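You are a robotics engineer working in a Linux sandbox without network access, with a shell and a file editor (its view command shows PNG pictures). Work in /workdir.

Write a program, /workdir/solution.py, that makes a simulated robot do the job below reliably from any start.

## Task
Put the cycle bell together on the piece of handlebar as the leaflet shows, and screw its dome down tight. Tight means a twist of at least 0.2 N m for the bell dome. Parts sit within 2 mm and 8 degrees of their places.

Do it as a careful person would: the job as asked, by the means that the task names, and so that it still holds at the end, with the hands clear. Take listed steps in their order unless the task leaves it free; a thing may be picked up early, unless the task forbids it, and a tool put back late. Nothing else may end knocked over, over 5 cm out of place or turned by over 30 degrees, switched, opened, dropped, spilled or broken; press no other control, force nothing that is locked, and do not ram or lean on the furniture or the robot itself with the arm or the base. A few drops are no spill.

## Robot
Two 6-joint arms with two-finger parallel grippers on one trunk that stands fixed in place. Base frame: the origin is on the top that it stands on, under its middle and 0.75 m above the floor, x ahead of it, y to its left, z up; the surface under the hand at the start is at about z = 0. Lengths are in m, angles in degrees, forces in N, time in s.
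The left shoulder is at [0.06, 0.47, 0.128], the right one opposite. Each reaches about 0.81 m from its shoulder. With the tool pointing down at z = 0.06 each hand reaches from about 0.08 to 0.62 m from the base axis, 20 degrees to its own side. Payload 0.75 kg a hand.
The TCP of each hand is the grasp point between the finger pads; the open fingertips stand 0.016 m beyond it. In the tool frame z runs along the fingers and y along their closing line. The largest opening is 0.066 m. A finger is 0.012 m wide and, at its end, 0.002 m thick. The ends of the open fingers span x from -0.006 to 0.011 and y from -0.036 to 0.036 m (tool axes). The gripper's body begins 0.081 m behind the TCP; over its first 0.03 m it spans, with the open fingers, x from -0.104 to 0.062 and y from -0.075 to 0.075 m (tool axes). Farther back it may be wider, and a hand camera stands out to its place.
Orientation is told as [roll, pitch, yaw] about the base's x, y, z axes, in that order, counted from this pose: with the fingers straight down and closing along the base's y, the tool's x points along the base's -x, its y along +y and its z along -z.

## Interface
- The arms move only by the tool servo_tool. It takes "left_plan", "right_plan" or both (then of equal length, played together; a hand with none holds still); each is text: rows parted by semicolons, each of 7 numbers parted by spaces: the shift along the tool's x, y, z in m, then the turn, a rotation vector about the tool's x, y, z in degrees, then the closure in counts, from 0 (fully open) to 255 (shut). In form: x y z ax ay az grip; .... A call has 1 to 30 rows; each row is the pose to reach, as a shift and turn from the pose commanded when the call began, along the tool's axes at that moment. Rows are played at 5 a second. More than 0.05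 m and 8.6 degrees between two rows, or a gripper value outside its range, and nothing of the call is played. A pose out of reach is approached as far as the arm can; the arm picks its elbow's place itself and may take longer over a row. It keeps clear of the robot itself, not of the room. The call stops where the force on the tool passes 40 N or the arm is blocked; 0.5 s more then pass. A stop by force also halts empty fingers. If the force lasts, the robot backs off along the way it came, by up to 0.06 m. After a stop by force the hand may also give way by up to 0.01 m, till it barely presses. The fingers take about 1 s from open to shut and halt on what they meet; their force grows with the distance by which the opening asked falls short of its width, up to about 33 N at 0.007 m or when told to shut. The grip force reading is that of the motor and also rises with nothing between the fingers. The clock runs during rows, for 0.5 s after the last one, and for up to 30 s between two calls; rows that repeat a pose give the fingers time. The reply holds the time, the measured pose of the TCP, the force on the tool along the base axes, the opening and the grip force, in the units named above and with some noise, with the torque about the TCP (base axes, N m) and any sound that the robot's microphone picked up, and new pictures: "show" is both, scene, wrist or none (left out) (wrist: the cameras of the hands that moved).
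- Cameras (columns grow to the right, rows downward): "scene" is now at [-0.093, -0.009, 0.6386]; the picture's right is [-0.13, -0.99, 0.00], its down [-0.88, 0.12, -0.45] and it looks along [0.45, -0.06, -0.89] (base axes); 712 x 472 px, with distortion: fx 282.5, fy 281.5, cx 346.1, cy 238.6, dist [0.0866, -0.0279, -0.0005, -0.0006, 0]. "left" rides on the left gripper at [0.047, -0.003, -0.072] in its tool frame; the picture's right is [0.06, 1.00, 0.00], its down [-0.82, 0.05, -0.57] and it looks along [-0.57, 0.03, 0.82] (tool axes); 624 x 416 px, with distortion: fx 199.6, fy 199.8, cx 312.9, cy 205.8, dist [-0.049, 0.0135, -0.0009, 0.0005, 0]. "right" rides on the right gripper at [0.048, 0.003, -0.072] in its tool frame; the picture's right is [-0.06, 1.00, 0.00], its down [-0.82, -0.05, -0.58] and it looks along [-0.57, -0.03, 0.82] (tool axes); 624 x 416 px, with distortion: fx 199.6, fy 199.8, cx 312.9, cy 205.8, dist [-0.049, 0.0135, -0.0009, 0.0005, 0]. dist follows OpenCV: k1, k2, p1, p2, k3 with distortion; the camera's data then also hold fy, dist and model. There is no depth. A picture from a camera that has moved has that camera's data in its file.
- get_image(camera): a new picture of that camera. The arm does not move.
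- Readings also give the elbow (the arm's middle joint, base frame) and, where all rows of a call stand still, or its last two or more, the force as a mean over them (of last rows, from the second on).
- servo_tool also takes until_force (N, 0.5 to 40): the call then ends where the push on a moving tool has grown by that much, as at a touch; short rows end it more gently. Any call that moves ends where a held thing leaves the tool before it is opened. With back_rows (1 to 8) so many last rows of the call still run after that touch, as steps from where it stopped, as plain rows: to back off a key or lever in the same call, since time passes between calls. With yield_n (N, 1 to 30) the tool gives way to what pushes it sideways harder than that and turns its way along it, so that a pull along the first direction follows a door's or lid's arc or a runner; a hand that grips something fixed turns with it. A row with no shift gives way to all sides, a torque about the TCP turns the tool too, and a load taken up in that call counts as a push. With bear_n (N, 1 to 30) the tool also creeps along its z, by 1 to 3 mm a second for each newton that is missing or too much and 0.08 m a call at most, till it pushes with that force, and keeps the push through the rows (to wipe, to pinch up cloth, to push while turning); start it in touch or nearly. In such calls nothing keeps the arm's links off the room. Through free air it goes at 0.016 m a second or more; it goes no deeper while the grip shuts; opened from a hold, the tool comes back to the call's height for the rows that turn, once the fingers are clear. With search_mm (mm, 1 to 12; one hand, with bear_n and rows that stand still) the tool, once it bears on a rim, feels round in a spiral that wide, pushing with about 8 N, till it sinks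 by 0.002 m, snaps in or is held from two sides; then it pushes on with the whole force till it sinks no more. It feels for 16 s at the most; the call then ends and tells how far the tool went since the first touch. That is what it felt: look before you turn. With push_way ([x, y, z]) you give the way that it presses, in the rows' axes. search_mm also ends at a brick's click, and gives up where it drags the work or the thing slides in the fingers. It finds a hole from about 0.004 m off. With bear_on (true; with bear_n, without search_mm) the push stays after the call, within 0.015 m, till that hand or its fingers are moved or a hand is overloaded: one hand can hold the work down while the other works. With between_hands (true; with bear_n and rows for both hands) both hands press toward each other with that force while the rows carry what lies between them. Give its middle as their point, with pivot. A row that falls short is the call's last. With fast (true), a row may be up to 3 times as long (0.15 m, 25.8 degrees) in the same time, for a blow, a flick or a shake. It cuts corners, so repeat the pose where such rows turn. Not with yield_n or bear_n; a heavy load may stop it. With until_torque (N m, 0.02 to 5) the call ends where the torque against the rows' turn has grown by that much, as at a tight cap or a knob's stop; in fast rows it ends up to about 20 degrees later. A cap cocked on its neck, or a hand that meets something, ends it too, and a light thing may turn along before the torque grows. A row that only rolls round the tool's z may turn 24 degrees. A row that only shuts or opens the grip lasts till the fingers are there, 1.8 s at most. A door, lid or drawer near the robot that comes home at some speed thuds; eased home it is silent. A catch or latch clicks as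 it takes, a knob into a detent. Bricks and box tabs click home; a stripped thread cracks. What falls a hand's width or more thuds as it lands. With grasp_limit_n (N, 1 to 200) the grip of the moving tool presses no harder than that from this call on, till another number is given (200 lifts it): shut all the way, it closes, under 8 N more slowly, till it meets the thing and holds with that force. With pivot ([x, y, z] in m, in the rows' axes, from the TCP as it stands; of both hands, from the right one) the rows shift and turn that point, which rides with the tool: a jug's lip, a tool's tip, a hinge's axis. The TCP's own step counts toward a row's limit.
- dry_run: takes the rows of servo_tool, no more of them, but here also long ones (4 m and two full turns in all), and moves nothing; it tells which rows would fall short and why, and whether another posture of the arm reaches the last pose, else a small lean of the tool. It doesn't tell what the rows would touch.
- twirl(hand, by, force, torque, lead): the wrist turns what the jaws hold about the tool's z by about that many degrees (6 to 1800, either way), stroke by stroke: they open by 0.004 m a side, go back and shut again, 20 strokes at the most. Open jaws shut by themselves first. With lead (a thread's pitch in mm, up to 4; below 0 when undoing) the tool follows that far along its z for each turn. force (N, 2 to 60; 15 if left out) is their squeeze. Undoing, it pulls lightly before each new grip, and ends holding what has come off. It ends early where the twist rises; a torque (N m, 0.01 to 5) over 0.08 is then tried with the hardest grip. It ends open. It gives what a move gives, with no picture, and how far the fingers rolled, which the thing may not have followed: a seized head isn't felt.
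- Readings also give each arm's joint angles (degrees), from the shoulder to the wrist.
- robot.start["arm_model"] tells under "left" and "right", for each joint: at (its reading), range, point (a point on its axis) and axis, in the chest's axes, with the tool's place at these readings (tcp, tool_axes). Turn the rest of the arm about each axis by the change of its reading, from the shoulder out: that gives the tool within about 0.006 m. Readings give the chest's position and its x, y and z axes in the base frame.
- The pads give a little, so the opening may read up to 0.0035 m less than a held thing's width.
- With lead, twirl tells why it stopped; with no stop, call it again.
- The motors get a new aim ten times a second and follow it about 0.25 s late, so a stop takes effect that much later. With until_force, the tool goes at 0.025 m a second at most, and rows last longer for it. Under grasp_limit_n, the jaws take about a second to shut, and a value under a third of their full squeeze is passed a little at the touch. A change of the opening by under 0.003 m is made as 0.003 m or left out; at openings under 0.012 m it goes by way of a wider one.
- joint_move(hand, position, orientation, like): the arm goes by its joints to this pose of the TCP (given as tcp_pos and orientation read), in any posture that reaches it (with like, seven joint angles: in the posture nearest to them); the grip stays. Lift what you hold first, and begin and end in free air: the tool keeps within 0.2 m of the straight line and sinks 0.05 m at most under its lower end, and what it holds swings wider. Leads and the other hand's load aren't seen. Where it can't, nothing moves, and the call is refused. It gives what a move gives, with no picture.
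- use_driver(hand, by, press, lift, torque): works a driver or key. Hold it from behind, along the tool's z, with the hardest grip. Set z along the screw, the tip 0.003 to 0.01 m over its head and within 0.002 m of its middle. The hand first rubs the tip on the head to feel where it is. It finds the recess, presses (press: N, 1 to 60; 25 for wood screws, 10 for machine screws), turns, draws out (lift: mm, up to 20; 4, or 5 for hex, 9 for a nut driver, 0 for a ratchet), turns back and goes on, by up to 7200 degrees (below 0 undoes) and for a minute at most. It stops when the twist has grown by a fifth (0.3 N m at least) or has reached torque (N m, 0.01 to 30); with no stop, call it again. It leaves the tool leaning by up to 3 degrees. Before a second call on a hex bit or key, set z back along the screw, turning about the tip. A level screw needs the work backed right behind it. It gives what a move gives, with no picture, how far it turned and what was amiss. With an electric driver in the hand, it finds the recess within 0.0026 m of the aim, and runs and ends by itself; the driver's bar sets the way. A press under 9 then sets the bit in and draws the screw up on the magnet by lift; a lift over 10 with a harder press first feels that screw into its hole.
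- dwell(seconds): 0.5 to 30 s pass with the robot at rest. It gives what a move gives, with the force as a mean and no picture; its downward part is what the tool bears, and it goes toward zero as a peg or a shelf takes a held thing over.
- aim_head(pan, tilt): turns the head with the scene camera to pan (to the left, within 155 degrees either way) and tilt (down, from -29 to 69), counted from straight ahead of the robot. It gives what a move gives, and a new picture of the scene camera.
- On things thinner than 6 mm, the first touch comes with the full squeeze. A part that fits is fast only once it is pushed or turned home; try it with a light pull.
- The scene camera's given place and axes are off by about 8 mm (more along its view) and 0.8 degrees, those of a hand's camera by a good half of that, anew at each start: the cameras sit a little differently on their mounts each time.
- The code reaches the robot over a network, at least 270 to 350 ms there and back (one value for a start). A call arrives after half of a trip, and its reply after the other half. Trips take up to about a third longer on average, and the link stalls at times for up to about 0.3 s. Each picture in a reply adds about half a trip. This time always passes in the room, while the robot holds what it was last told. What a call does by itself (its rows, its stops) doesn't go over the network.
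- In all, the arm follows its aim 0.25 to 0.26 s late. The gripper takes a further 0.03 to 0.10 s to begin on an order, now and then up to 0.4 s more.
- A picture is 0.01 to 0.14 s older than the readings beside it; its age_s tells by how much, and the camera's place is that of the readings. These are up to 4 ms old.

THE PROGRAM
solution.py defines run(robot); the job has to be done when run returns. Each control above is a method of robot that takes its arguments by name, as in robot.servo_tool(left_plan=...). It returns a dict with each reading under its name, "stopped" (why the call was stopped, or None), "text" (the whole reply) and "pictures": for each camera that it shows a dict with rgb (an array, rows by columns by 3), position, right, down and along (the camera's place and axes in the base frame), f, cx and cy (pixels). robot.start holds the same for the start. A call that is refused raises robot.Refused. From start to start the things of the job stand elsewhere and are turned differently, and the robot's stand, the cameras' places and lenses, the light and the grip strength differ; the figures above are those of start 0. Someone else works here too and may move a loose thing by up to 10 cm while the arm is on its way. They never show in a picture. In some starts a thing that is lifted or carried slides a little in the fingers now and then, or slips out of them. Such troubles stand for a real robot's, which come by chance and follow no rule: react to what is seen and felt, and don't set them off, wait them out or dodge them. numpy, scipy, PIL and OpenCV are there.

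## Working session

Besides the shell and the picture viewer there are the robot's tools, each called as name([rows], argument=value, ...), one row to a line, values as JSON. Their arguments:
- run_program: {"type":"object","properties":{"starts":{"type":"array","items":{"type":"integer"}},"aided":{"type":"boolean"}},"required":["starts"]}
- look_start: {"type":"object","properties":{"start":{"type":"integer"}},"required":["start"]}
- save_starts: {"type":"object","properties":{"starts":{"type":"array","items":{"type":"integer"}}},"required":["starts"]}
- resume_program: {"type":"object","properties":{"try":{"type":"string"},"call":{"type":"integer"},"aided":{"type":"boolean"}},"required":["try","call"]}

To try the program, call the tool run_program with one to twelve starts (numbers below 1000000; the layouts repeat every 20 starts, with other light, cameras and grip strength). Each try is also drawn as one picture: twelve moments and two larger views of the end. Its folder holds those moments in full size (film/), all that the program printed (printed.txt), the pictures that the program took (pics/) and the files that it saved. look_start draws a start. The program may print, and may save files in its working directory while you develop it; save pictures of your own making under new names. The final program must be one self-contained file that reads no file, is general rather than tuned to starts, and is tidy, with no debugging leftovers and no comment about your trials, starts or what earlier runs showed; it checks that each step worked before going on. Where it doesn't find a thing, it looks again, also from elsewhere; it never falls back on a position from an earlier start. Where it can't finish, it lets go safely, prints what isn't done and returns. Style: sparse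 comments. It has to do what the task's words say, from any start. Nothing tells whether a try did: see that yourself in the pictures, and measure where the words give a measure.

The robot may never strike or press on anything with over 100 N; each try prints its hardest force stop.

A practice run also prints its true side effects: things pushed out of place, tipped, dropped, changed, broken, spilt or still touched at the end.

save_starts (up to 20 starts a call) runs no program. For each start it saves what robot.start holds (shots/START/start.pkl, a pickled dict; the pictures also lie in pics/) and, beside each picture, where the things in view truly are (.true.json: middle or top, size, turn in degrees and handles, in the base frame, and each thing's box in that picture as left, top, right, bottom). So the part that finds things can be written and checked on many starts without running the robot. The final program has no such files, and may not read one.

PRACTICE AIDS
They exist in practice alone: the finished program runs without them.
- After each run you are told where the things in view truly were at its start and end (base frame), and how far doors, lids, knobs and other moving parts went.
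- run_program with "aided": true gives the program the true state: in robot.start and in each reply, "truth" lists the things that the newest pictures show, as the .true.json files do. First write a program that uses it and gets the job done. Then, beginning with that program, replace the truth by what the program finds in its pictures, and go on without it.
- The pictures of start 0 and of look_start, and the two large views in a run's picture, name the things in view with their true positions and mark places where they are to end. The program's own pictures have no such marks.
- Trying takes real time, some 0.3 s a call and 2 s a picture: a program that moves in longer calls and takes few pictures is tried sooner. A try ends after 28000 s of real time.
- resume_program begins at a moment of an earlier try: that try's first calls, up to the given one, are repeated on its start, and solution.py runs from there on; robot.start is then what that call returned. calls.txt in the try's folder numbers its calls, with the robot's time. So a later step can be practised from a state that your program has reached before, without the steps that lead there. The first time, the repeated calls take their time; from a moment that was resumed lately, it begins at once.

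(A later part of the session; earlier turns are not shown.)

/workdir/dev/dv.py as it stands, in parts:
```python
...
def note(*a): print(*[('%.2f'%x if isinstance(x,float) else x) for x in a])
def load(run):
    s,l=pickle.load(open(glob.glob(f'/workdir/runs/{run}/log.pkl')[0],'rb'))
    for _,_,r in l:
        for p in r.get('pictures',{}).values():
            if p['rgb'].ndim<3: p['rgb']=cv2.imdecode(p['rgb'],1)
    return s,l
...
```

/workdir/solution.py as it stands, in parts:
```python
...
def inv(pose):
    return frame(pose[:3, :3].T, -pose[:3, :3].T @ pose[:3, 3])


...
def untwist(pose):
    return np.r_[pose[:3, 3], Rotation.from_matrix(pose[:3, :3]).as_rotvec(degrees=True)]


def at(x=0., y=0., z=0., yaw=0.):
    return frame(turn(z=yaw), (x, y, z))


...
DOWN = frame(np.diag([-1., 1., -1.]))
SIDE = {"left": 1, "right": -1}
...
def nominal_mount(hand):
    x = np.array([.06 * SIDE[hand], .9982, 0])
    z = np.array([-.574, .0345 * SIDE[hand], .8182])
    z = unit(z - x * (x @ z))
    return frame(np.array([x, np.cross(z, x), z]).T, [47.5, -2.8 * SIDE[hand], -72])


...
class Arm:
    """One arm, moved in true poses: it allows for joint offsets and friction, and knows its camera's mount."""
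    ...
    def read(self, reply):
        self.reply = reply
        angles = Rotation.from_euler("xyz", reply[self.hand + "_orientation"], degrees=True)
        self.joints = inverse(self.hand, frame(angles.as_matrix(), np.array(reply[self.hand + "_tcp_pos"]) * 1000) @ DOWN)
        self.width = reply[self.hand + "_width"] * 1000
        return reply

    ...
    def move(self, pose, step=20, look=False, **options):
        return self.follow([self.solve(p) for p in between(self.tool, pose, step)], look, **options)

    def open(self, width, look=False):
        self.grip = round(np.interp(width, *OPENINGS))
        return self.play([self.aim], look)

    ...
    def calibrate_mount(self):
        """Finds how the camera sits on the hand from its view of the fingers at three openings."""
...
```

View /tmp/m.png

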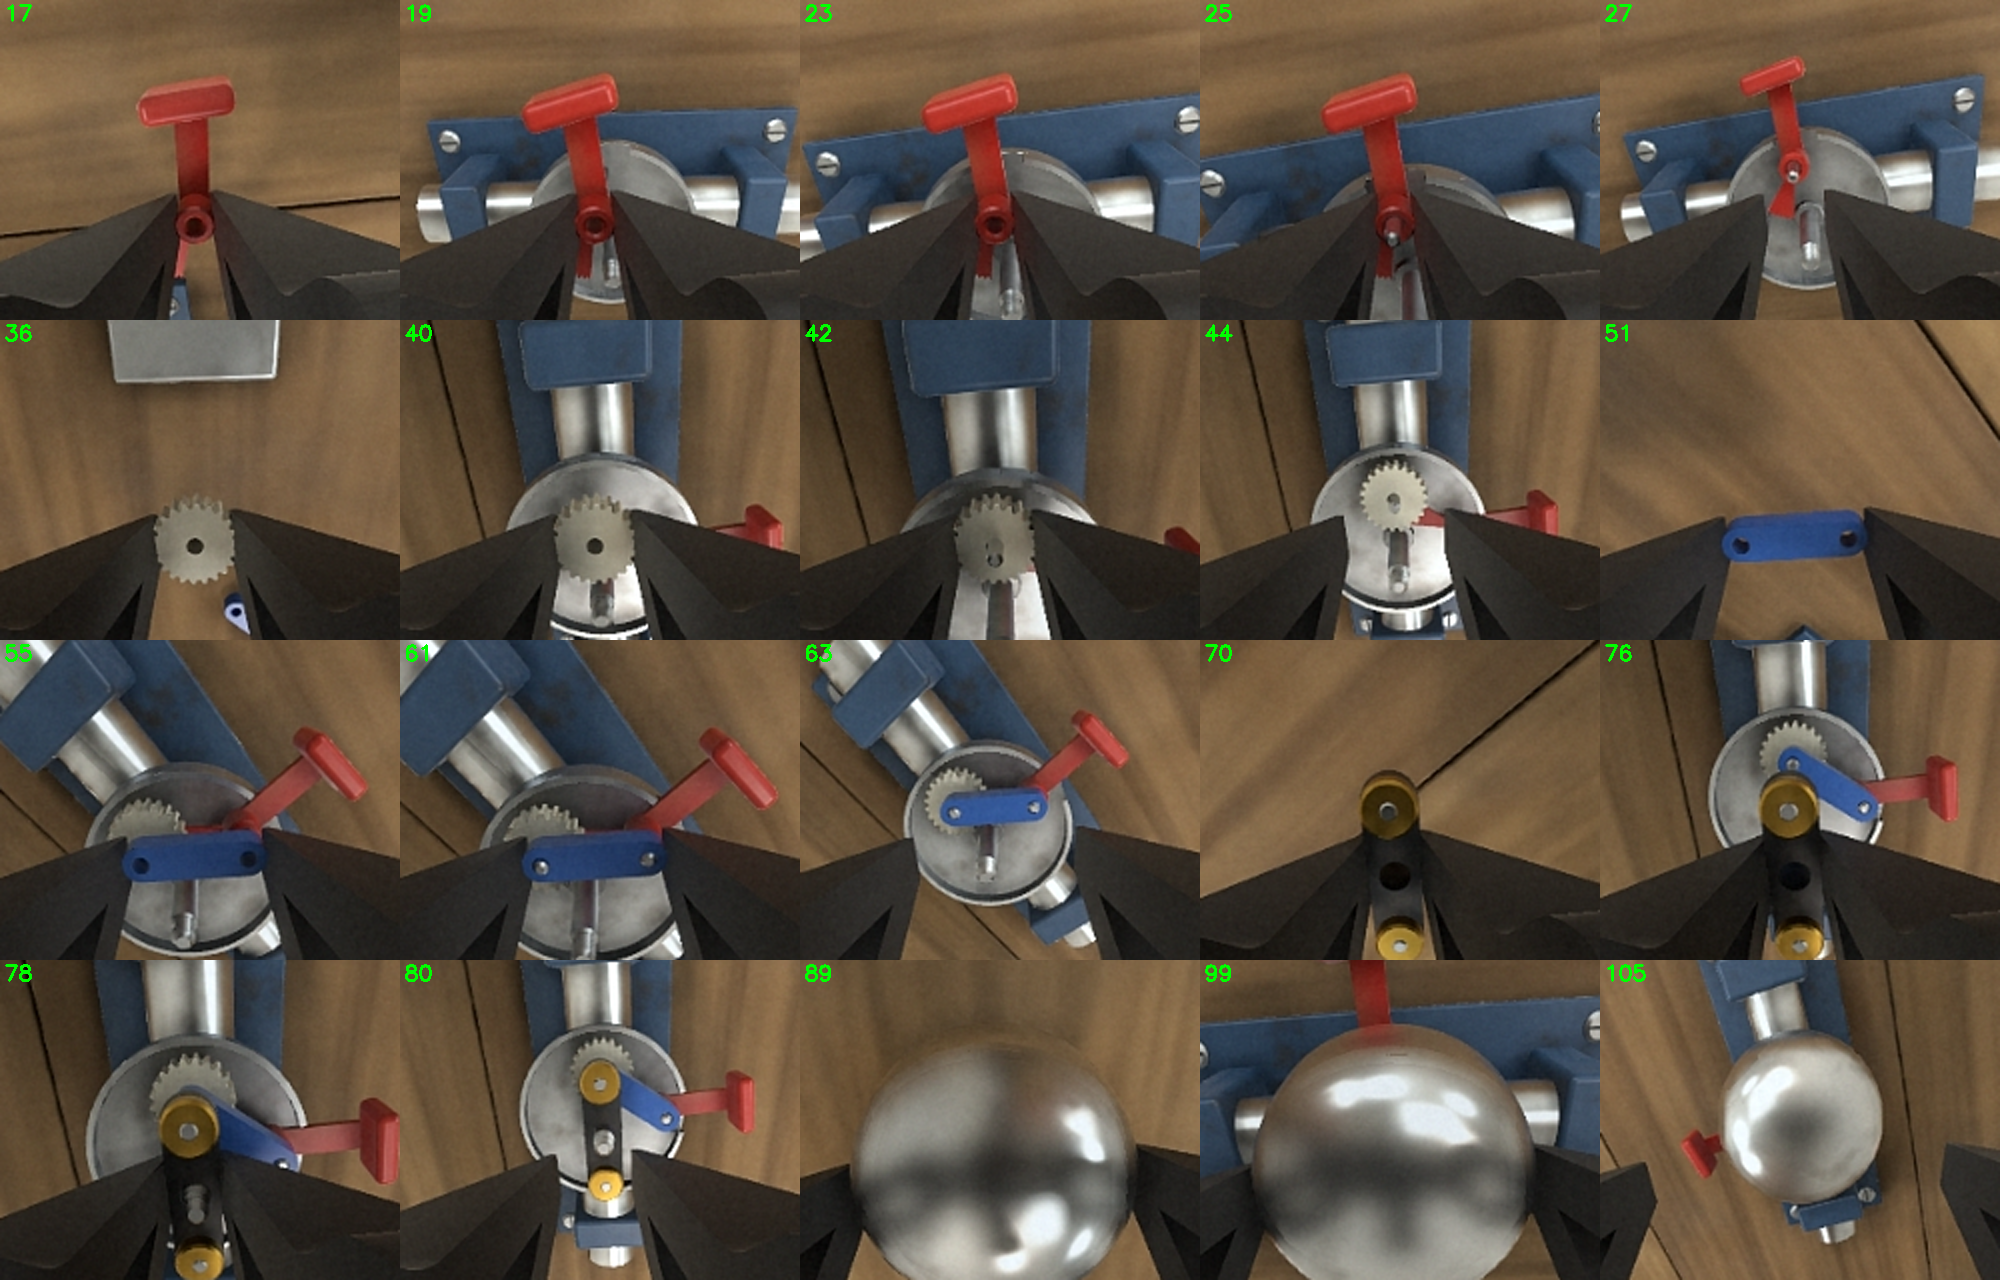

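```bash
cd /workdir; cat > /tmp/a.py <<'E'
exec(open('/workdir/dev/dv.py').read())
s,l=load('009*')
for k in (27,44,63,80,99,105): print(k,[(t['name'][-6:],t['centre'],t['foot_top_z'],t['yaw'],t['tilt']) for t in l[k-1][2]['truth'] if t['centre'][2]>.03 and 'leaf' not in t['name']])
for k in (16,17,18,19): print(k,[(t['centre'],t['yaw'],t['tilt']) for t in l[k-1][2]['truth'] if 'lever' in t['name']],l[k-1][2]['right_orientation'])
E
python3 /tmp/a.py
cat > dev/exp4.py <<'E'
import os
def run(robot):
    note(os.getcwd(),os.path.exists('/workdir/runs/009_start18/log.pkl'))
    arm=Arm(robot,'right'); arm.grip=255
    def st(tag,r):
        d=[(t['centre'],t['foot_top_z'],t['yaw'],t['tilt']) for t in r.get('truth',[]) if 'dome' in t['name']]
        note(tag,r['t'],r['right_tcp_pos'],r['right_orientation'],'q6',r['right_joint angles'][6],'F',r['right_wrist_force'],'T',r['right_wrist_torque'],r['right_width'],r['right_finger_force'],r['stopped'],d)
    def rows(plan,**k):
        return arm.read(robot.servo_tool(right_plan=';'.join(' '.join(map(str,p)) for p in plan),**k))
    st('start',robot.start)
    for s in range(8):
        st('open',rows([(0,0,0,0,0,0,0)]))
        back=-150-arm.joints[5]; n=int(abs(back)/22)+1
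        for half in (0,1): st('back',rows([(0,0,0,0,0,back/2*(i+1)/n,0) for i in range(n)],pivot=[.0033,0,0]))
        st('shut',rows([(0,0,0,0,0,0,255)],grasp_limit_n=20))
        for k in range(4):
            r=rows([(0,0,0,0,0,7.5*(i+1),255) for i in range(10)],pivot=[.0033,0,0],until_torque=.25,show='wrist' if k==3 else 'none'); st('turn',r)
            if r['stopped']: break
        if r['stopped']:
            note(r['text'])
            for k in range(14):
                r=rows([(0,0,0,0,0,.5,255)]*2,pivot=[.0033,0,0],show='wrist' if k%4==0 else 'none'); st('more',r)
            break
E
cat src/[a-d]_*.py dev/exp4.py dev/hook.py > solution.py
```

```text
27 [(' lever', [0.251, 0.026, 0.054], [0.045, 0.063], -80.0, 4)]
44 [(' lever', [0.251, 0.026, 0.054], [0.045, 0.063], -80.0, 4), (' wheel', [0.275, 0.015, 0.051], [0.046, 0.057], 175.0, 2)]
63 [(' lever', [0.251, 0.026, 0.054], [0.045, 0.063], -80.0, 4), (' wheel', [0.275, 0.015, 0.051], [0.046, 0.056], 176.0, 2), ('bridge', [0.265, 0.021, 0.06], [0.056, 0.063], -34.0, 2)]
80 [(' lever', [0.251, 0.026, 0.054], [0.045, 0.062], -80.0, 3), (' wheel', [0.275, 0.015, 0.051], [0.046, 0.056], 176.0, 0), ('bridge', [0.265, 0.021, 0.06], [0.056, 0.063], -34.0, 1), ('triker', [0.275, 0.03, 0.06], [0.049, 0.071], 90.0, 0)]
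99 [(' lever', [0.251, 0.026, 0.054], [0.045, 0.062], -80.0, 3), (' wheel', [0.275, 0.015, 0.051], [0.046, 0.056], 176.0, 0), ('bridge', [0.265, 0.021, 0.06], [0.056, 0.063], -34.0, 1), ('triker', [0.275, 0.03, 0.06], [0.049, 0.071], 90.0, 0), ('l dome', [0.275, 0.03, 0.07], [0.055, 0.084], 71.0, 0)]
105 [(' lever', [0.251, 0.026, 0.054], [0.045, 0.062], -80.0, 3), (' wheel', [0.275, 0.015, 0.051], [0.046, 0.056], 176.0, 0), ('bridge', [0.265, 0.021, 0.06], [0.056, 0.063], -34.0, 1), ('triker', [0.275, 0.03, 0.06], [0.049, 0.071], 90.0, 0), ('l dome', [0.275, 0.03, 0.069], [0.055, 0.084], 63.0, 0)]
16 [([0.346, -0.048, 0.008], 92.0, 0)] [-1.0, 0.3, 174.8]
17 [([0.346, -0.049, 0.038], 92.0, 0)] [-1.1, 0.4, 174.8]
18 [([0.298, -0.01, 0.122], 2.0, 0)] [0.1, -0.8, 77.2]
19 [([0.249, 0.024, 0.087], -77.0, 1)] [-0.2, 0.4, -1.1]
```

resume_program(try="009_start18", call=99, aided=true)

```text
start 18: the program ran to its end; ended at 299 s after 20 calls; force stops 0; side effects: bell lever is still touched; bell dome is still touched; picture: runs/010_start18/film.png
truly, at the start (base frame, m): red thumb lever middle [0.346, -0.049, 0.008], turned 93.0 degrees; cream gear wheel middle [0.237, -0.126, 0.005], turned 178.0 degrees; blue gear bridge middle [0.214, -0.076, 0.003], turned -42.0 degrees; bell striker middle [0.166, 0.066, 0.011], turned 144.0 degrees; bell dome middle [0.092, -0.154, 0.015], turned 158.0 degrees; striker rest middle [0.235, -0.18, 0.01], turned -90.0 degrees; bell leaflet middle [0.499, 0.048, 0.133], turned -95.0 degrees
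truly, at the end (base frame, m): red thumb lever middle [0.251, 0.029, 0.054], turned -112.0 degrees; cream gear wheel middle [0.275, 0.015, 0.051], turned 176.0 degrees; blue gear bridge middle [0.266, 0.022, 0.059], turned -35.0 degrees; bell striker middle [0.275, 0.03, 0.06], turned 90.0 degrees; bell dome middle [0.275, 0.03, 0.07], turned -65.0 degrees; bell leaflet middle [0.499, 0.048, 0.133], turned -95.0 degrees; striker rest middle [0.235, -0.18, 0.01], turned -90.0 degrees; scrap tray middle [0.27, 0.57, 0.013], turned -90.0 degrees; cracked seal middle [0.365, 0.64, 0.007], turned -90.0 degrees; new seal middle [0.18, 0.65, 0.007], turned -90.0 degrees
calls 20 pics 4 t 298.4 cpu 0
```

```bash
cd /workdir; cat runs/010*/notes.txt | cut -c1-260
```

```text
[0] /workdir/runs/010_start18 True
[0] start 265.40 [0.2766, 0.0317, 0.0797] [0.8, -1.2, -2.4] q6 69.40 F [-1.8, -4.9, 8.1] T [-0.22, 0.03, -0.01] 0.06 31.50 None [([0.275, 0.03, 0.07], [0.055, 0.084], 71.0, 0)]
[1] open 266.80 [0.277, 0.0318, 0.0764] [0.5, -1.1, -2.4] q6 69.40 F [-2.0, -5.4, -1.1] T [-0.06, 0.04, -0.02] 0.07 0.10 None [([0.275, 0.03, 0.07], [0.055, 0.084], 71.0, 0)]
[2] back 269.70 [0.273, 0.0347, 0.0758] [-1.2, -0.3, 106.6] q6 -39.20 F [-0.1, 1.0, 2.1] T [-0.13, -0.01, -0.01] 0.07 0.00 None [([0.275, 0.03, 0.07], [0.055, 0.084], 71.0, 0)]
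[3] back 272.60 [0.2702, 0.0306, 0.0641] [0.6, 0.4, -143.6] q6 -148.80 F [0.5, 2.5, -0.4] T [0.06, 0.02, -0.02] 0.07 0.10 None [([0.275, 0.03, 0.07], [0.055, 0.084], 71.0, 0)]
[4] shut 273.90 [0.2713, 0.0297, 0.0641] [0.8, 0.4, -143.1] q6 -149.40 F [0.7, -0.6, -0.3] T [0.09, -0.08, 0.01] 0.06 19.20 None [([0.275, 0.03, 0.07], [0.055, 0.085], 71.0, 0)]
[5] turn 276.80 [0.2707, 0.034, 0.0633] [-0.7, 0.8, 142.6] q6 -74.80 F [0.8, -1.2, -6.7] T [0.14, 0.09, 0.07] 0.06 17.60 None [([0.275, 0.03, 0.07], [0.055, 0.084], -3.0, 0)]
[6] STOPPED stopped in row 9 (right hand): the torque grew by the amount asked; the commanded pose is now the measured one
[6] turn 279.30 [0.2741, 0.0298, 0.0624] [-0.5, 1.1, 92.3] q6 -25.00 F [-1.1, -3.4, 0.4] T [-0.09, -0.1, -0.06] 0.06 17.10 stopped in row 9 (right hand): the torque grew by the amount asked; the commanded pose is now the measured one [([0.275, 0.03, 0.07], [0.
[6] t: 279.3
left_tcp_pos: [0.2775, 0.3817, 0.25]
left_orientation: [-1.2, -0.5, 0.0]
left_wrist_force: [0.2, -0.6, 0.5]
left_wrist_torque: [0.01, 0.01, -0.02]
left_width: 0.066
left_finger_force: 0.0
left_joint angles: [21.4, -24.0, 0.0, 109.5, 0.9, 93.6, 21.3]
left_elbow: [-0.003, 0.4951, 0.426]
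right_tcp_pos: [0.2741, 0.0298, 0.0624]
right_orientation: [-0.5, 1.1, 92.3]
right_wrist_force: [-1.1, -3.4, 0.4]
right_wrist_torque: [-0.09, -0.1, -0.06]
right_width: 0.0556
right_finger_force: 17.1
right_joint angles: [67.2, 43.5, 0.0, 54.7, -1.0, 82.6, -25.0]
right_elbow: [0.1572, -0.24, 0.3048]
right joints allow a turn about the tool's z of: [200.0, -150.0]
chest position: [-0.0, 0.0001, 0.128]
chest axes: [[1.0, 0.0, 0.0], [0.0, 1.0, 0.0], [0.0, 0.0, 1.0]]
head pan, tilt: [-34.3, 63.3]
stopped in row 9 (right hand): the torque grew by the amount asked; the commanded pose is now the measured one
[7] more 280.60 [0.2741, 0.0298, 0.0624] [-0.5, 1.1, 92.3] q6 -25.10 F [0.5, 0.2, 2.7] T [-0.09, 0.02, -0.04] 0.06 17.30 None [([0.275, 0.03, 0.07], [0.055, 0.084], -61.0, 0)]
[8] more 282.10 [0.2741, 0.0299, 0.0624] [-0.5, 1.0, 92.1] q6 -24.80 F [0.7, 0.5, 3.1] T [-0.14, 0.05, 0.07] 0.06 17.40 None [([0.275, 0.03, 0.07], [0.055, 0.084], -62.0, 0)]
[9] more 283.30 [0.274, 0.0299, 0.0623] [-0.6, 1.0, 91.2] q6 -24.00 F [0.8, -0.2, 1.8] T [-0.13, 0.02, 0.05] 0.06 17.00 None [([0.275, 0.03, 0.07], [0.055, 0.084], -62.0, 0)]
[10] more 285.10 [0.274, 0.0299, 0.0623] [-0.6, 1.0, 90.9] q6 -23.70 F [-0.1, -0.1, 2.9] T [-0.14, 0.02, 0.04] 0.06 20.00 None [([0.275, 0.03, 0.07], [0.055, 0.084], -63.0, 0)]
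[11] more 286.40 [0.274, 0.0299, 0.0623] [-0.6, 1.0, 90.6] q6 -23.30 F [0.8, 0.3, 3.1] T [-0.16, 0.05, 0.09] 0.06 19.80 None [([0.275, 0.03, 0.07], [0.055, 0.084], -63.0, 0)]
[12] more 287.90 [0.274, 0.0299, 0.0623] [-0.6, 1.0, 90.1] q6 -22.90 F [1.5, 0.0, 2.5] T [-0.13, 0.11, 0.11] 0.06 18.70 None [([0.275, 0.03, 0.07], [0.055, 0.084], -63.0, 0)]
[13] more 289.20 [0.274, 0.0299, 0.0623] [-0.6, 0.9, 89.8] q6 -22.60 F [2.0, -0.3, 2.6] T [-0.15, 0.18, 0.19] 0.06 19.50 None [([0.275, 0.03, 0.07], [0.055, 0.084], -64.0, 0)]
[14] more 290.50 [0.274, 0.0299, 0.0623] [-0.6, 0.9, 89.7] q6 -22.50 F [-1.3, -5.7, 0.6] T [-0.02, 0.06, 0.19] 0.06 20.30 None [([0.275, 0.03, 0.07], [0.055, 0.084], -64.0, 0)]
[15] more 291.80 [0.274, 0.0299, 0.0623] [-0.6, 0.9, 89.4] q6 -22.10 F [-2.1, -5.0, 0.2] T [-0.01, 0.07, 0.26] 0.06 19.20 None [([0.275, 0.03, 0.07], [0.055, 0.084], -64.0, 0)]
[16] more 293.20 [0.274, 0.0299, 0.0623] [-0.6, 1.0, 89.2] q6 -21.90 F [-1.0, -4.8, 0.3] T [-0.02, 0.07, 0.33] 0.06 20.10 None [([0.275, 0.03, 0.07], [0.055, 0.084], -64.0, 0)]
[17] more 294.40 [0.274, 0.0297, 0.0622] [-0.6, 1.0, 88.7] q6 -21.50 F [-2.1, -7.6, 0.6] T [0.01, 0.08, 0.38] 0.06 19.40 None [([0.275, 0.03, 0.07], [0.055, 0.084], -64.0, 0)]
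[18] more 295.70 [0.2739, 0.0295, 0.0622] [-0.6, 1.0, 88.4] q6 -21.10 F [-1.2, -8.4, -0.1] T [0.0, 0.13, 0.42] 0.06 19.30 None [([0.275, 0.03, 0.07], [0.055, 0.084], -64.0, 0)]
[19] more 297.00 [0.2739, 0.0294, 0.0622] [-0.6, 1.1, 88.1] q6 -20.80 F [-1.5, -8.0, -0.2] T [0.05, 0.14, 0.44] 0.06 19.40 None [([0.275, 0.03, 0.07], [0.055, 0.084], -64.0, 0)]
[20] more 298.40 [0.274, 0.0293, 0.0623] [-0.6, 1.2, 87.4] q6 -20.20 F [-1.6, -8.4, 0.6] T [0.01, 0.19, 0.5] 0.06 19.50 None [([0.275, 0.03, 0.07], [0.055, 0.084], -65.0, 0)]
```

```bash
cd /workdir; cat > dev/exp5.py <<'E'
def run(robot):
    arms=[Arm(robot,h) for h in SIDE]
    for a in arms:
        a.move(at(250,370*SIDE[a.hand],230)@DOWN,40)
    robot.aim_head(pan=0,tilt=58)
    for a in arms:
        a.calibrate_mount(); note(a.hand,untwist(inv(nominal_mount(a.hand))@a.mount))
E
cat src/[a-d]_*.py dev/exp5.py dev/hook.py > solution.py
```

```text
(no output)
```

run_program(starts=[20,21,22,23,24,25,26,27,28,29], aided=true)

```text
start 20: the program ran to its end; ended at 19 s after 9 calls; force stops 0; side effects: none; picture: runs/011_start20/film.png
truly, at the start (base frame, m): red thumb lever middle [0.385, 0.186, 0.008], turned -175.0 degrees; cream gear wheel middle [0.201, 0.15, 0.005], turned 69.0 degrees; blue gear bridge middle [0.416, -0.118, 0.003], turned -88.0 degrees; bell striker middle [0.354, -0.156, 0.011], turned -21.0 degrees; bell dome middle [0.306, 0.148, 0.015], turned -46.0 degrees; striker rest middle [0.335, -0.23, 0.01], turned -90.0 degrees; bell leaflet middle [0.644, -0.035, 0.133], turned -92.0 degrees
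truly, at the end (base frame, m): red thumb lever middle [0.385, 0.186, 0.008], turned -175.0 degrees; cream gear wheel middle [0.201, 0.15, 0.005], turned 69.0 degrees; blue gear bridge middle [0.416, -0.118, 0.003], turned -88.0 degrees; bell striker middle [0.354, -0.156, 0.011], turned -21.0 degrees; bell dome middle [0.306, 0.148, 0.015], turned -46.0 degrees; striker rest middle [0.335, -0.23, 0.01], turned -90.0 degrees; scrap tray middle [0.37, 0.52, 0.013], turned -90.0 degrees; new seal middle [0.28, 0.6, 0.007], turned -90.0 degrees; cracked seal middle [0.465, 0.59, 0.007], turned -90.0 degrees
calls 9 pics 7 t 18.2 cpu 0

start 21: the program ran to its end; ended at 18 s after 9 calls; force stops 0; side effects: none; picture: runs/011_start21/film.png
truly, at the start (base frame, m): red thumb lever middle [0.506, -0.051, 0.008], turned 2.0 degrees; cream gear wheel middle [0.32, 0.238, 0.005], turned 69.0 degrees; blue gear bridge middle [0.446, 0.026, 0.003], turned -48.0 degrees; bell striker middle [0.495, 0.073, 0.011], turned 44.0 degrees; bell dome middle [0.277, -0.063, 0.015], turned -24.0 degrees; striker rest middle [0.335, -0.18, 0.01], turned -90.0 degrees; bell leaflet middle [0.646, 0.118, 0.133], turned -91.0 degrees
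truly, at the end (base frame, m): red thumb lever middle [0.506, -0.051, 0.008], turned 2.0 degrees; cream gear wheel middle [0.32, 0.238, 0.005], turned 69.0 degrees; blue gear bridge middle [0.446, 0.026, 0.003], turned -48.0 degrees; bell striker middle [0.495, 0.073, 0.011], turned 44.0 degrees; bell dome middle [0.277, -0.063, 0.015], turned -24.0 degrees; striker rest middle [0.335, -0.18, 0.01], turned -90.0 degrees; scrap tray middle [0.37, 0.57, 0.013], turned -90.0 degrees; new seal middle [0.28, 0.65, 0.007], turned -90.0 degrees; cracked seal middle [0.465, 0.64, 0.007], turned -90.0 degrees
calls 9 pics 7 t 17.6 cpu 0

start 22: the program ran to its end; ended at 17 s after 9 calls; force stops 0; side effects: none; picture: runs/011_start22/film.png
truly, at the start (base frame, m): red thumb lever middle [0.184, 0.078, 0.008], turned 133.0 degrees; cream gear wheel middle [0.404, 0.088, 0.005], turned -111.0 degrees; blue gear bridge middle [0.253, -0.1, 0.003], turned -110.0 degrees; bell striker middle [0.344, 0.172, 0.011], turned 21.0 degrees; bell dome middle [0.331, -0.267, 0.015], turned 38.0 degrees; striker rest middle [0.285, -0.18, 0.01], turned -90.0 degrees; bell leaflet middle [0.531, 0.069, 0.133], turned -91.0 degrees
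truly, at the end (base frame, m): red thumb lever middle [0.184, 0.078, 0.008], turned 133.0 degrees; cream gear wheel middle [0.404, 0.088, 0.005], turned -111.0 degrees; blue gear bridge middle [0.253, -0.1, 0.003], turned -110.0 degrees; bell striker middle [0.344, 0.172, 0.011], turned 21.0 degrees; bell dome middle [0.331, -0.267, 0.015], turned 38.0 degrees; striker rest middle [0.285, -0.18, 0.01], turned -90.0 degrees; scrap tray middle [0.32, 0.57, 0.013], turned -90.0 degrees; new seal middle [0.23, 0.65, 0.007], turned -90.0 degrees; cracked seal middle [0.415, 0.64, 0.007], turned -90.0 degrees; bell leaflet middle [0.531, 0.069, 0.133], turned -91.0 degrees
calls 9 pics 7 t 17.0 cpu 0

start 23: the program ran to its end; ended at 18 s after 9 calls; force stops 0; side effects: none; picture: runs/011_start23/film.png
truly, at the start (base frame, m): red thumb lever middle [0.26, 0.124, 0.008], turned -165.0 degrees; cream gear wheel middle [0.311, 0.085, 0.005], turned -25.0 degrees; blue gear bridge middle [0.193, -0.027, 0.003], turned -32.0 degrees; bell striker middle [0.214, -0.149, 0.011], turned -153.0 degrees; bell dome middle [0.123, -0.173, 0.015], turned 127.0 degrees; striker rest middle [0.235, -0.23, 0.01], turned -90.0 degrees; bell leaflet middle [0.52, -0.078, 0.133], turned -89.0 degrees
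truly, at the end (base frame, m): red thumb lever middle [0.26, 0.124, 0.008], turned -165.0 degrees; cream gear wheel middle [0.311, 0.085, 0.005], turned -25.0 degrees; blue gear bridge middle [0.193, -0.027, 0.003], turned -32.0 degrees; bell striker middle [0.214, -0.149, 0.011], turned -153.0 degrees; bell dome middle [0.123, -0.173, 0.015], turned 127.0 degrees; striker rest middle [0.235, -0.23, 0.01], turned -90.0 degrees; scrap tray middle [0.27, 0.52, 0.013], turned -90.0 degrees; new seal middle [0.18, 0.6, 0.007], turned -90.0 degrees; cracked seal middle [0.365, 0.59, 0.007], turned -90.0 degrees; bell leaflet middle [0.52, -0.078, 0.133], turned -89.0 degrees
calls 9 pics 7 t 17.9 cpu 0

start 24: the program ran to its end; ended at 17 s after 9 calls; force stops 0; side effects: none; picture: runs/011_start24/film.png
truly, at the start (base frame, m): red thumb lever middle [0.274, 0.089, 0.008], turned 63.0 degrees; cream gear wheel middle [0.481, -0.018, 0.005], turned 26.0 degrees; blue gear bridge middle [0.441, -0.083, 0.003], turned -78.0 degrees; bell striker middle [0.485, 0.083, 0.011], turned 27.0 degrees; bell dome middle [0.214, -0.071, 0.015], turned 37.0 degrees; striker rest middle [0.335, -0.18, 0.01], turned -90.0 degrees; bell leaflet middle [0.644, 0.005, 0.133], turned -90.0 degrees
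truly, at the end (base frame, m): red thumb lever middle [0.274, 0.089, 0.008], turned 63.0 degrees; cream gear wheel middle [0.481, -0.018, 0.005], turned 26.0 degrees; blue gear bridge middle [0.441, -0.083, 0.003], turned -78.0 degrees; bell striker middle [0.485, 0.083, 0.011], turned 27.0 degrees; bell dome middle [0.214, -0.071, 0.015], turned 37.0 degrees; striker rest middle [0.335, -0.18, 0.01], turned -90.0 degrees; scrap tray middle [0.37, 0.57, 0.013], turned -90.0 degrees; new seal middle [0.28, 0.65, 0.007], turned -90.0 degrees; cracked seal middle [0.465, 0.64, 0.007], turned -90.0 degrees
calls 9 pics 7 t 16.9 cpu 0

start 25: the program ran to its end; ended at 18 s after 9 calls; force stops 0; side effects: none; picture: runs/011_start25/film.png
truly, at the start (base frame, m): red thumb lever middle [0.407, 0.059, 0.008], turned -5.0 degrees; cream gear wheel middle [0.24, 0.069, 0.005], turned -100.0 degrees; blue gear bridge middle [0.362, -0.057, 0.003], turned -71.0 degrees; bell striker middle [0.423, -0.075, 0.011], turned -3.0 degrees; bell dome middle [0.134, 0.086, 0.015], turned -131.0 degrees; striker rest middle [0.285, -0.18, 0.01], turned -90.0 degrees; bell leaflet middle [0.566, -0.061, 0.133], turned -91.0 degrees
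truly, at the end (base frame, m): red thumb lever middle [0.407, 0.059, 0.008], turned -5.0 degrees; cream gear wheel middle [0.24, 0.069, 0.005], turned -100.0 degrees; blue gear bridge middle [0.362, -0.057, 0.003], turned -71.0 degrees; bell striker middle [0.423, -0.075, 0.011], turned -3.0 degrees; bell dome middle [0.134, 0.086, 0.015], turned -131.0 degrees; striker rest middle [0.285, -0.18, 0.01], turned -90.0 degrees; scrap tray middle [0.32, 0.57, 0.013], turned -90.0 degrees; new seal middle [0.23, 0.65, 0.007], turned -90.0 degrees; cracked seal middle [0.415, 0.64, 0.007], turned -90.0 degrees
calls 9 pics 7 t 18.0 cpu 0

start 26: the program ran to its end; ended at 18 s after 9 calls; force stops 0; side effects: none; picture: runs/011_start26/film.png
truly, at the start (base frame, m): red thumb lever middle [0.358, -0.091, 0.008], turned -4.0 degrees; cream gear wheel middle [0.15, 0.075, 0.005], turned -156.0 degrees; blue gear bridge middle [0.358, -0.215, 0.003], turned -75.0 degrees; bell striker middle [0.087, -0.058, 0.011], turned -83.0 degrees; bell dome middle [0.347, -0.306, 0.015], turned -140.0 degrees; cracked seal middle [0.365, 0.54, 0.007], turned -90.0 degrees; scrap tray middle [0.27, 0.47, 0.013], turned -90.0 degrees; pump leaflet middle [0.539, 0.66, 0.133], turned -90.0 degrees; striker rest middle [0.235, -0.28, 0.01], turned -90.0 degrees
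truly, at the end (base frame, m): red thumb lever middle [0.358, -0.091, 0.008], turned -4.0 degrees; cream gear wheel middle [0.15, 0.075, 0.005], turned -156.0 degrees; blue gear bridge middle [0.358, -0.215, 0.003], turned -75.0 degrees; bell striker middle [0.087, -0.058, 0.011], turned -83.0 degrees; bell dome middle [0.347, -0.306, 0.015], turned -140.0 degrees; scrap tray middle [0.27, 0.47, 0.013], turned -90.0 degrees; striker rest middle [0.235, -0.28, 0.01], turned -90.0 degrees; new seal middle [0.18, 0.55, 0.007], turned -90.0 degrees; cracked seal middle [0.365, 0.54, 0.007], turned -90.0 degrees; pump leaflet middle [0.539, 0.66, 0.133], turned -90.0 degrees
calls 9 pics 7 t 17.3 cpu 0

start 27: the program ran to its end; ended at 18 s after 9 calls; force stops 0; side effects: none; picture: runs/011_start27/film.png
truly, at the start (base frame, m): red thumb lever middle [0.449, 0.249, 0.008], turned -163.0 degrees; cream gear wheel middle [0.256, 0.14, 0.005], turned 74.0 degrees; blue gear bridge middle [0.462, -0.124, 0.003], turned -80.0 degrees; bell striker middle [0.391, -0.257, 0.011], turned -129.0 degrees; bell dome middle [0.276, -0.029, 0.015], turned -173.0 degrees; striker rest middle [0.335, -0.18, 0.01], turned -90.0 degrees; bell leaflet middle [0.629, -0.027, 0.133], turned -93.0 degrees
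truly, at the end (base frame, m): red thumb lever middle [0.449, 0.249, 0.008], turned -163.0 degrees; cream gear wheel middle [0.256, 0.14, 0.005], turned 74.0 degrees; blue gear bridge middle [0.462, -0.124, 0.003], turned -80.0 degrees; bell striker middle [0.391, -0.257, 0.011], turned -129.0 degrees; bell dome middle [0.276, -0.029, 0.015], turned -173.0 degrees; striker rest middle [0.335, -0.18, 0.01], turned -90.0 degrees; scrap tray middle [0.37, 0.57, 0.013], turned -90.0 degrees; new seal middle [0.28, 0.65, 0.007], turned -90.0 degrees; cracked seal middle [0.465, 0.64, 0.007], turned -90.0 degrees
calls 9 pics 7 t 18.1 cpu 0

start 28: the program ran to its end; ended at 18 s after 9 calls; force stops 0; side effects: none; picture: runs/011_start28/film.png
truly, at the start (base frame, m): red thumb lever middle [0.258, 0.02, 0.008], turned 115.0 degrees; cream gear wheel middle [0.475, -0.019, 0.005], turned -16.0 degrees; blue gear bridge middle [0.324, 0.011, 0.003], turned -93.0 degrees; bell striker middle [0.477, 0.025, 0.011], turned -151.0 degrees; bell dome middle [0.385, 0.163, 0.015], turned -40.0 degrees; striker rest middle [0.335, -0.18, 0.01], turned -90.0 degrees; bell leaflet middle [0.637, -0.006, 0.133], turned -88.0 degrees
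truly, at the end (base frame, m): red thumb lever middle [0.258, 0.02, 0.008], turned 115.0 degrees; cream gear wheel middle [0.475, -0.019, 0.005], turned -16.0 degrees; blue gear bridge middle [0.324, 0.011, 0.003], turned -93.0 degrees; bell striker middle [0.477, 0.025, 0.011], turned -151.0 degrees; bell dome middle [0.385, 0.163, 0.015], turned -40.0 degrees; striker rest middle [0.335, -0.18, 0.01], turned -90.0 degrees; scrap tray middle [0.37, 0.57, 0.013], turned -90.0 degrees; new seal middle [0.28, 0.65, 0.007], turned -90.0 degrees; cracked seal middle [0.465, 0.64, 0.007], turned -90.0 degrees
calls 9 pics 7 t 17.3 cpu 0

start 29: the program ran to its end; ended at 17 s after 9 calls; force stops 0; side effects: none; picture: runs/011_start29/film.png
truly, at the start (base frame, m): red thumb lever middle [0.452, 0.127, 0.008], turned 49.0 degrees; cream gear wheel middle [0.464, -0.07, 0.005], turned -43.0 degrees; blue gear bridge middle [0.338, -0.165, 0.003], turned -62.0 degrees; bell striker middle [0.276, 0.014, 0.011], turned -61.0 degrees; bell dome middle [0.216, -0.076, 0.015], turned 40.0 degrees; striker rest middle [0.335, -0.23, 0.01], turned -90.0 degrees; bell leaflet middle [0.639, -0.02, 0.133], turned -90.0 degrees
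truly, at the end (base frame, m): red thumb lever middle [0.452, 0.127, 0.008], turned 49.0 degrees; cream gear wheel middle [0.464, -0.07, 0.005], turned -43.0 degrees; blue gear bridge middle [0.338, -0.165, 0.003], turned -62.0 degrees; bell striker middle [0.276, 0.014, 0.011], turned -61.0 degrees; bell dome middle [0.216, -0.076, 0.015], turned 40.0 degrees; striker rest middle [0.335, -0.23, 0.01], turned -90.0 degrees; scrap tray middle [0.37, 0.52, 0.013], turned -90.0 degrees; new seal middle [0.28, 0.6, 0.007], turned -90.0 degrees; cracked seal middle [0.465, 0.59, 0.007], turned -90.0 degrees
calls 9 pics 7 t 16.7 cpu 0
```

run_program(starts=[30,31,32,33,34,35,36,37,38,39], aided=true)

```text
start 30: the program ran to its end; ended at 18 s after 9 calls; force stops 0; side effects: none; picture: runs/012_start30/film.png
truly, at the start (base frame, m): red thumb lever middle [0.188, -0.147, 0.008], turned 41.0 degrees; cream gear wheel middle [0.275, 0.183, 0.005], turned -119.0 degrees; blue gear bridge middle [0.242, -0.107, 0.003], turned -71.0 degrees; bell striker middle [0.284, -0.038, 0.011], turned 38.0 degrees; bell dome middle [0.015, -0.151, 0.015], turned 100.0 degrees; bell leaflet middle [0.449, -0.011, 0.133], turned -90.0 degrees; striker rest middle [0.185, -0.23, 0.01], turned -90.0 degrees
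truly, at the end (base frame, m): red thumb lever middle [0.188, -0.147, 0.008], turned 41.0 degrees; cream gear wheel middle [0.275, 0.183, 0.005], turned -119.0 degrees; blue gear bridge middle [0.242, -0.107, 0.003], turned -71.0 degrees; bell striker middle [0.284, -0.038, 0.011], turned 38.0 degrees; bell dome middle [0.015, -0.151, 0.015], turned 100.0 degrees; scrap tray middle [0.22, 0.52, 0.013], turned -90.0 degrees; striker rest middle [0.185, -0.23, 0.01], turned -90.0 degrees; cracked seal middle [0.315, 0.59, 0.007], turned -90.0 degrees; new seal middle [0.13, 0.6, 0.007], turned -90.0 degrees; pump leaflet middle [0.489, 0.71, 0.133], turned -90.0 degrees; bell leaflet middle [0.449, -0.011, 0.133], turned -90.0 degrees
calls 9 pics 7 t 17.9 cpu 0

start 31: the program ran to its end; ended at 18 s after 9 calls; force stops 0; side effects: none; picture: runs/012_start31/film.png
truly, at the start (base frame, m): red thumb lever middle [0.261, 0.229, 0.008], turned -62.0 degrees; cream gear wheel middle [0.211, -0.118, 0.005], turned 39.0 degrees; blue gear bridge middle [0.285, -0.017, 0.003], turned -107.0 degrees; bell striker middle [0.172, 0.095, 0.011], turned 82.0 degrees; bell dome middle [0.021, 0.147, 0.015], turned 39.0 degrees; bell leaflet middle [0.463, 0.069, 0.133], turned -94.0 degrees; striker rest middle [0.185, -0.18, 0.01], turned -90.0 degrees; scrap tray middle [0.22, 0.57, 0.013], turned -90.0 degrees
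truly, at the end (base frame, m): red thumb lever middle [0.261, 0.229, 0.008], turned -62.0 degrees; cream gear wheel middle [0.211, -0.118, 0.005], turned 39.0 degrees; blue gear bridge middle [0.285, -0.017, 0.003], turned -107.0 degrees; bell striker middle [0.172, 0.095, 0.011], turned 82.0 degrees; bell dome middle [0.021, 0.147, 0.015], turned 39.0 degrees; scrap tray middle [0.22, 0.57, 0.013], turned -90.0 degrees; striker rest middle [0.185, -0.18, 0.01], turned -90.0 degrees; cracked seal middle [0.315, 0.64, 0.007], turned -90.0 degrees; new seal middle [0.13, 0.65, 0.007], turned -90.0 degrees; bell leaflet middle [0.463, 0.069, 0.133], turned -94.0 degrees
calls 9 pics 7 t 18.1 cpu 0

start 32: the program ran to its end; ended at 18 s after 9 calls; force stops 0; side effects: none; picture: runs/012_start32/film.png
truly, at the start (base frame, m): red thumb lever middle [0.215, -0.029, 0.008], turned 91.0 degrees; cream gear wheel middle [0.39, -0.005, 0.005], turned 101.0 degrees; blue gear bridge middle [0.267, -0.139, 0.003], turned -63.0 degrees; bell striker middle [0.395, -0.084, 0.011], turned -66.0 degrees; bell dome middle [0.402, 0.09, 0.015], turned -25.0 degrees; striker rest middle [0.285, -0.23, 0.01], turned -90.0 degrees; bell leaflet middle [0.589, -0.02, 0.133], turned -90.0 degrees
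truly, at the end (base frame, m): red thumb lever middle [0.215, -0.029, 0.008], turned 91.0 degrees; cream gear wheel middle [0.39, -0.005, 0.005], turned 101.0 degrees; blue gear bridge middle [0.267, -0.139, 0.003], turned -63.0 degrees; bell striker middle [0.395, -0.084, 0.011], turned -66.0 degrees; bell dome middle [0.402, 0.09, 0.015], turned -25.0 degrees; striker rest middle [0.285, -0.23, 0.01], turned -90.0 degrees; scrap tray middle [0.32, 0.52, 0.013], turned -90.0 degrees; new seal middle [0.23, 0.6, 0.007], turned -90.0 degrees; cracked seal middle [0.415, 0.59, 0.007], turned -90.0 degrees
calls 9 pics 7 t 17.6 cpu 0

start 33: the program ran to its end; ended at 18 s after 9 calls; force stops 0; side effects: none; picture: runs/012_start33/film.png
truly, at the start (base frame, m): red thumb lever middle [0.159, 0.106, 0.008], turned 138.0 degrees; cream gear wheel middle [0.444, -0.174, 0.005], turned 77.0 degrees; blue gear bridge middle [0.389, 0.031, 0.003], turned -108.0 degrees; bell striker middle [0.417, 0.166, 0.011], turned -159.0 degrees; bell dome middle [0.255, -0.043, 0.015], turned 49.0 degrees; striker rest middle [0.285, -0.18, 0.01], turned -90.0 degrees; bell leaflet middle [0.591, 0.036, 0.133], turned -88.0 degrees
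truly, at the end (base frame, m): red thumb lever middle [0.159, 0.106, 0.008], turned 138.0 degrees; cream gear wheel middle [0.444, -0.174, 0.005], turned 77.0 degrees; blue gear bridge middle [0.389, 0.031, 0.003], turned -108.0 degrees; bell striker middle [0.417, 0.166, 0.011], turned -159.0 degrees; bell dome middle [0.255, -0.043, 0.015], turned 49.0 degrees; striker rest middle [0.285, -0.18, 0.01], turned -90.0 degrees; scrap tray middle [0.32, 0.57, 0.013], turned -90.0 degrees; new seal middle [0.23, 0.65, 0.007], turned -90.0 degrees; cracked seal middle [0.415, 0.64, 0.007], turned -90.0 degrees
calls 9 pics 7 t 18.2 cpu 0

start 34: the program ran to its end; ended at 19 s after 9 calls; force stops 0; side effects: none; picture: runs/012_start34/film.png
truly, at the start (base frame, m): red thumb lever middle [0.208, 0.094, 0.008], turned 70.0 degrees; cream gear wheel middle [0.259, -0.054, 0.005], turned -124.0 degrees; blue gear bridge middle [0.365, -0.125, 0.003], turned -66.0 degrees; bell striker middle [0.277, 0.08, 0.011], turned -120.0 degrees; bell dome middle [0.439, -0.05, 0.015], turned -29.0 degrees; striker rest middle [0.285, -0.28, 0.01], turned -90.0 degrees; bell leaflet middle [0.589, -0.07, 0.133], turned -90.0 degrees; scrap tray middle [0.32, 0.47, 0.013], turned -90.0 degrees
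truly, at the end (base frame, m): red thumb lever middle [0.208, 0.094, 0.008], turned 70.0 degrees; cream gear wheel middle [0.259, -0.054, 0.005], turned -124.0 degrees; blue gear bridge middle [0.365, -0.125, 0.003], turned -66.0 degrees; bell striker middle [0.277, 0.08, 0.011], turned -120.0 degrees; bell dome middle [0.439, -0.05, 0.015], turned -29.0 degrees; striker rest middle [0.285, -0.28, 0.01], turned -90.0 degrees; scrap tray middle [0.32, 0.47, 0.013], turned -90.0 degrees; new seal middle [0.23, 0.55, 0.007], turned -90.0 degrees; cracked seal middle [0.415, 0.54, 0.007], turned -90.0 degrees
calls 9 pics 7 t 18.2 cpu 0

start 35: the program ran to its end; ended at 18 s after 9 calls; force stops 0; side effects: none; picture: runs/012_start35/film.png
truly, at the start (base frame, m): red thumb lever middle [0.197, 0.239, 0.008], turned 91.0 degrees; cream gear wheel middle [0.376, 0.107, 0.005], turned -125.0 degrees; blue gear bridge middle [0.302, -0.082, 0.003], turned -53.0 degrees; bell striker middle [0.237, -0.067, 0.011], turned -18.0 degrees; bell dome middle [0.205, 0.065, 0.015], turned -12.0 degrees; bell leaflet middle [0.529, 0.093, 0.133], turned -89.0 degrees; striker rest middle [0.285, -0.18, 0.01], turned -90.0 degrees; scrap tray middle [0.32, 0.57, 0.013], turned -90.0 degrees
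truly, at the end (base frame, m): red thumb lever middle [0.197, 0.239, 0.008], turned 91.0 degrees; cream gear wheel middle [0.376, 0.107, 0.005], turned -125.0 degrees; blue gear bridge middle [0.302, -0.082, 0.003], turned -53.0 degrees; bell striker middle [0.237, -0.067, 0.011], turned -18.0 degrees; bell dome middle [0.205, 0.065, 0.015], turned -12.0 degrees; striker rest middle [0.285, -0.18, 0.01], turned -90.0 degrees; scrap tray middle [0.32, 0.57, 0.013], turned -90.0 degrees; new seal middle [0.23, 0.65, 0.007], turned -90.0 degrees; cracked seal middle [0.415, 0.64, 0.007], turned -90.0 degrees; bell leaflet middle [0.529, 0.093, 0.133], turned -89.0 degrees
calls 9 pics 7 t 17.2 cpu 0

start 36: the program ran to its end; ended at 18 s after 9 calls; force stops 0; side effects: none; picture: runs/012_start36/film.png
truly, at the start (base frame, m): red thumb lever middle [0.506, -0.072, 0.008], turned -60.0 degrees; cream gear wheel middle [0.369, 0.156, 0.005], turned -79.0 degrees; blue gear bridge middle [0.3, -0.229, 0.003], turned -44.0 degrees; bell striker middle [0.168, -0.172, 0.011], turned 10.0 degrees; bell dome middle [0.143, -0.06, 0.015], turned 23.0 degrees; striker rest middle [0.335, -0.33, 0.01], turned -90.0 degrees; bell leaflet middle [0.649, -0.205, 0.133], turned -90.0 degrees
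truly, at the end (base frame, m): red thumb lever middle [0.506, -0.072, 0.008], turned -60.0 degrees; cream gear wheel middle [0.369, 0.156, 0.005], turned -79.0 degrees; blue gear bridge middle [0.3, -0.229, 0.003], turned -44.0 degrees; bell striker middle [0.168, -0.172, 0.011], turned 10.0 degrees; bell dome middle [0.143, -0.06, 0.015], turned 23.0 degrees; striker rest middle [0.335, -0.33, 0.01], turned -90.0 degrees; scrap tray middle [0.37, 0.42, 0.013], turned -90.0 degrees; new seal middle [0.28, 0.5, 0.007], turned -90.0 degrees; cracked seal middle [0.465, 0.49, 0.007], turned -90.0 degrees
calls 9 pics 7 t 17.7 cpu 0

start 37: the program ran to its end; ended at 18 s after 9 calls; force stops 0; side effects: none; picture: runs/012_start37/film.png
truly, at the start (base frame, m): red thumb lever middle [0.295, 0.053, 0.008], turned 45.0 degrees; cream gear wheel middle [0.402, 0.064, 0.005], turned -6.0 degrees; blue gear bridge middle [0.38, -0.158, 0.003], turned -61.0 degrees; bell striker middle [0.31, 0.123, 0.011], turned -73.0 degrees; bell dome middle [0.265, -0.042, 0.015], turned 156.0 degrees; striker rest middle [0.335, -0.23, 0.01], turned -90.0 degrees; bell leaflet middle [0.595, -0.141, 0.133], turned -102.0 degrees
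truly, at the end (base frame, m): red thumb lever middle [0.295, 0.053, 0.008], turned 45.0 degrees; cream gear wheel middle [0.402, 0.064, 0.005], turned -6.0 degrees; blue gear bridge middle [0.38, -0.158, 0.003], turned -61.0 degrees; bell striker middle [0.31, 0.123, 0.011], turned -73.0 degrees; bell dome middle [0.265, -0.042, 0.015], turned 156.0 degrees; striker rest middle [0.335, -0.23, 0.01], turned -90.0 degrees; scrap tray middle [0.37, 0.52, 0.013], turned -90.0 degrees; new seal middle [0.28, 0.6, 0.007], turned -90.0 degrees; cracked seal middle [0.465, 0.59, 0.007], turned -90.0 degrees; bell leaflet middle [0.595, -0.141, 0.133], turned -102.0 degrees
calls 9 pics 7 t 17.4 cpu 0

start 38: the program ran to its end; ended at 18 s after 9 calls; force stops 0; side effects: none; picture: runs/012_start38/film.png
truly, at the start (base frame, m): red thumb lever middle [0.346, -0.049, 0.008], turned 93.0 degrees; cream gear wheel middle [0.237, -0.126, 0.005], turned 178.0 degrees; blue gear bridge middle [0.214, -0.076, 0.003], turned -42.0 degrees; bell striker middle [0.166, 0.066, 0.011], turned 144.0 degrees; bell dome middle [0.092, -0.154, 0.015], turned 158.0 degrees; bell leaflet middle [0.499, 0.048, 0.133], turned -95.0 degrees; striker rest middle [0.235, -0.18, 0.01], turned -90.0 degrees
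truly, at the end (base frame, m): red thumb lever middle [0.346, -0.049, 0.008], turned 93.0 degrees; cream gear wheel middle [0.237, -0.126, 0.005], turned 178.0 degrees; blue gear bridge middle [0.214, -0.076, 0.003], turned -42.0 degrees; bell striker middle [0.166, 0.066, 0.011], turned 144.0 degrees; bell dome middle [0.092, -0.154, 0.015], turned 158.0 degrees; striker rest middle [0.235, -0.18, 0.01], turned -90.0 degrees; scrap tray middle [0.27, 0.57, 0.013], turned -90.0 degrees; new seal middle [0.18, 0.65, 0.007], turned -90.0 degrees; cracked seal middle [0.365, 0.64, 0.007], turned -90.0 degrees; bell leaflet middle [0.499, 0.048, 0.133], turned -95.0 degrees
calls 9 pics 7 t 17.4 cpu 0

start 39: the program ran to its end; ended at 18 s after 9 calls; force stops 0; side effects: none; picture: runs/012_start39/film.png
truly, at the start (base frame, m): red thumb lever middle [0.316, 0.211, 0.008], turned -61.0 degrees; cream gear wheel middle [0.063, 0.082, 0.005], turned -28.0 degrees; blue gear bridge middle [0.217, -0.094, 0.003], turned -45.0 degrees; bell striker middle [0.37, -0.141, 0.011], turned 34.0 degrees; bell dome middle [0.164, 0.213, 0.015], turned 149.0 degrees; bell leaflet middle [0.467, 0.108, 0.133], turned -91.0 degrees; striker rest middle [0.185, -0.18, 0.01], turned -90.0 degrees
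truly, at the end (base frame, m): red thumb lever middle [0.316, 0.211, 0.008], turned -61.0 degrees; cream gear wheel middle [0.063, 0.082, 0.005], turned -28.0 degrees; blue gear bridge middle [0.217, -0.094, 0.003], turned -45.0 degrees; bell striker middle [0.37, -0.141, 0.011], turned 34.0 degrees; bell dome middle [0.164, 0.213, 0.015], turned 149.0 degrees; scrap tray middle [0.22, 0.57, 0.013], turned -90.0 degrees; striker rest middle [0.185, -0.18, 0.01], turned -90.0 degrees; cracked seal middle [0.315, 0.64, 0.007], turned -90.0 degrees; bell leaflet middle [0.467, 0.108, 0.133], turned -91.0 degrees; new seal middle [0.13, 0.65, 0.007], turned -90.0 degrees
calls 9 pics 7 t 17.2 cpu 0
```

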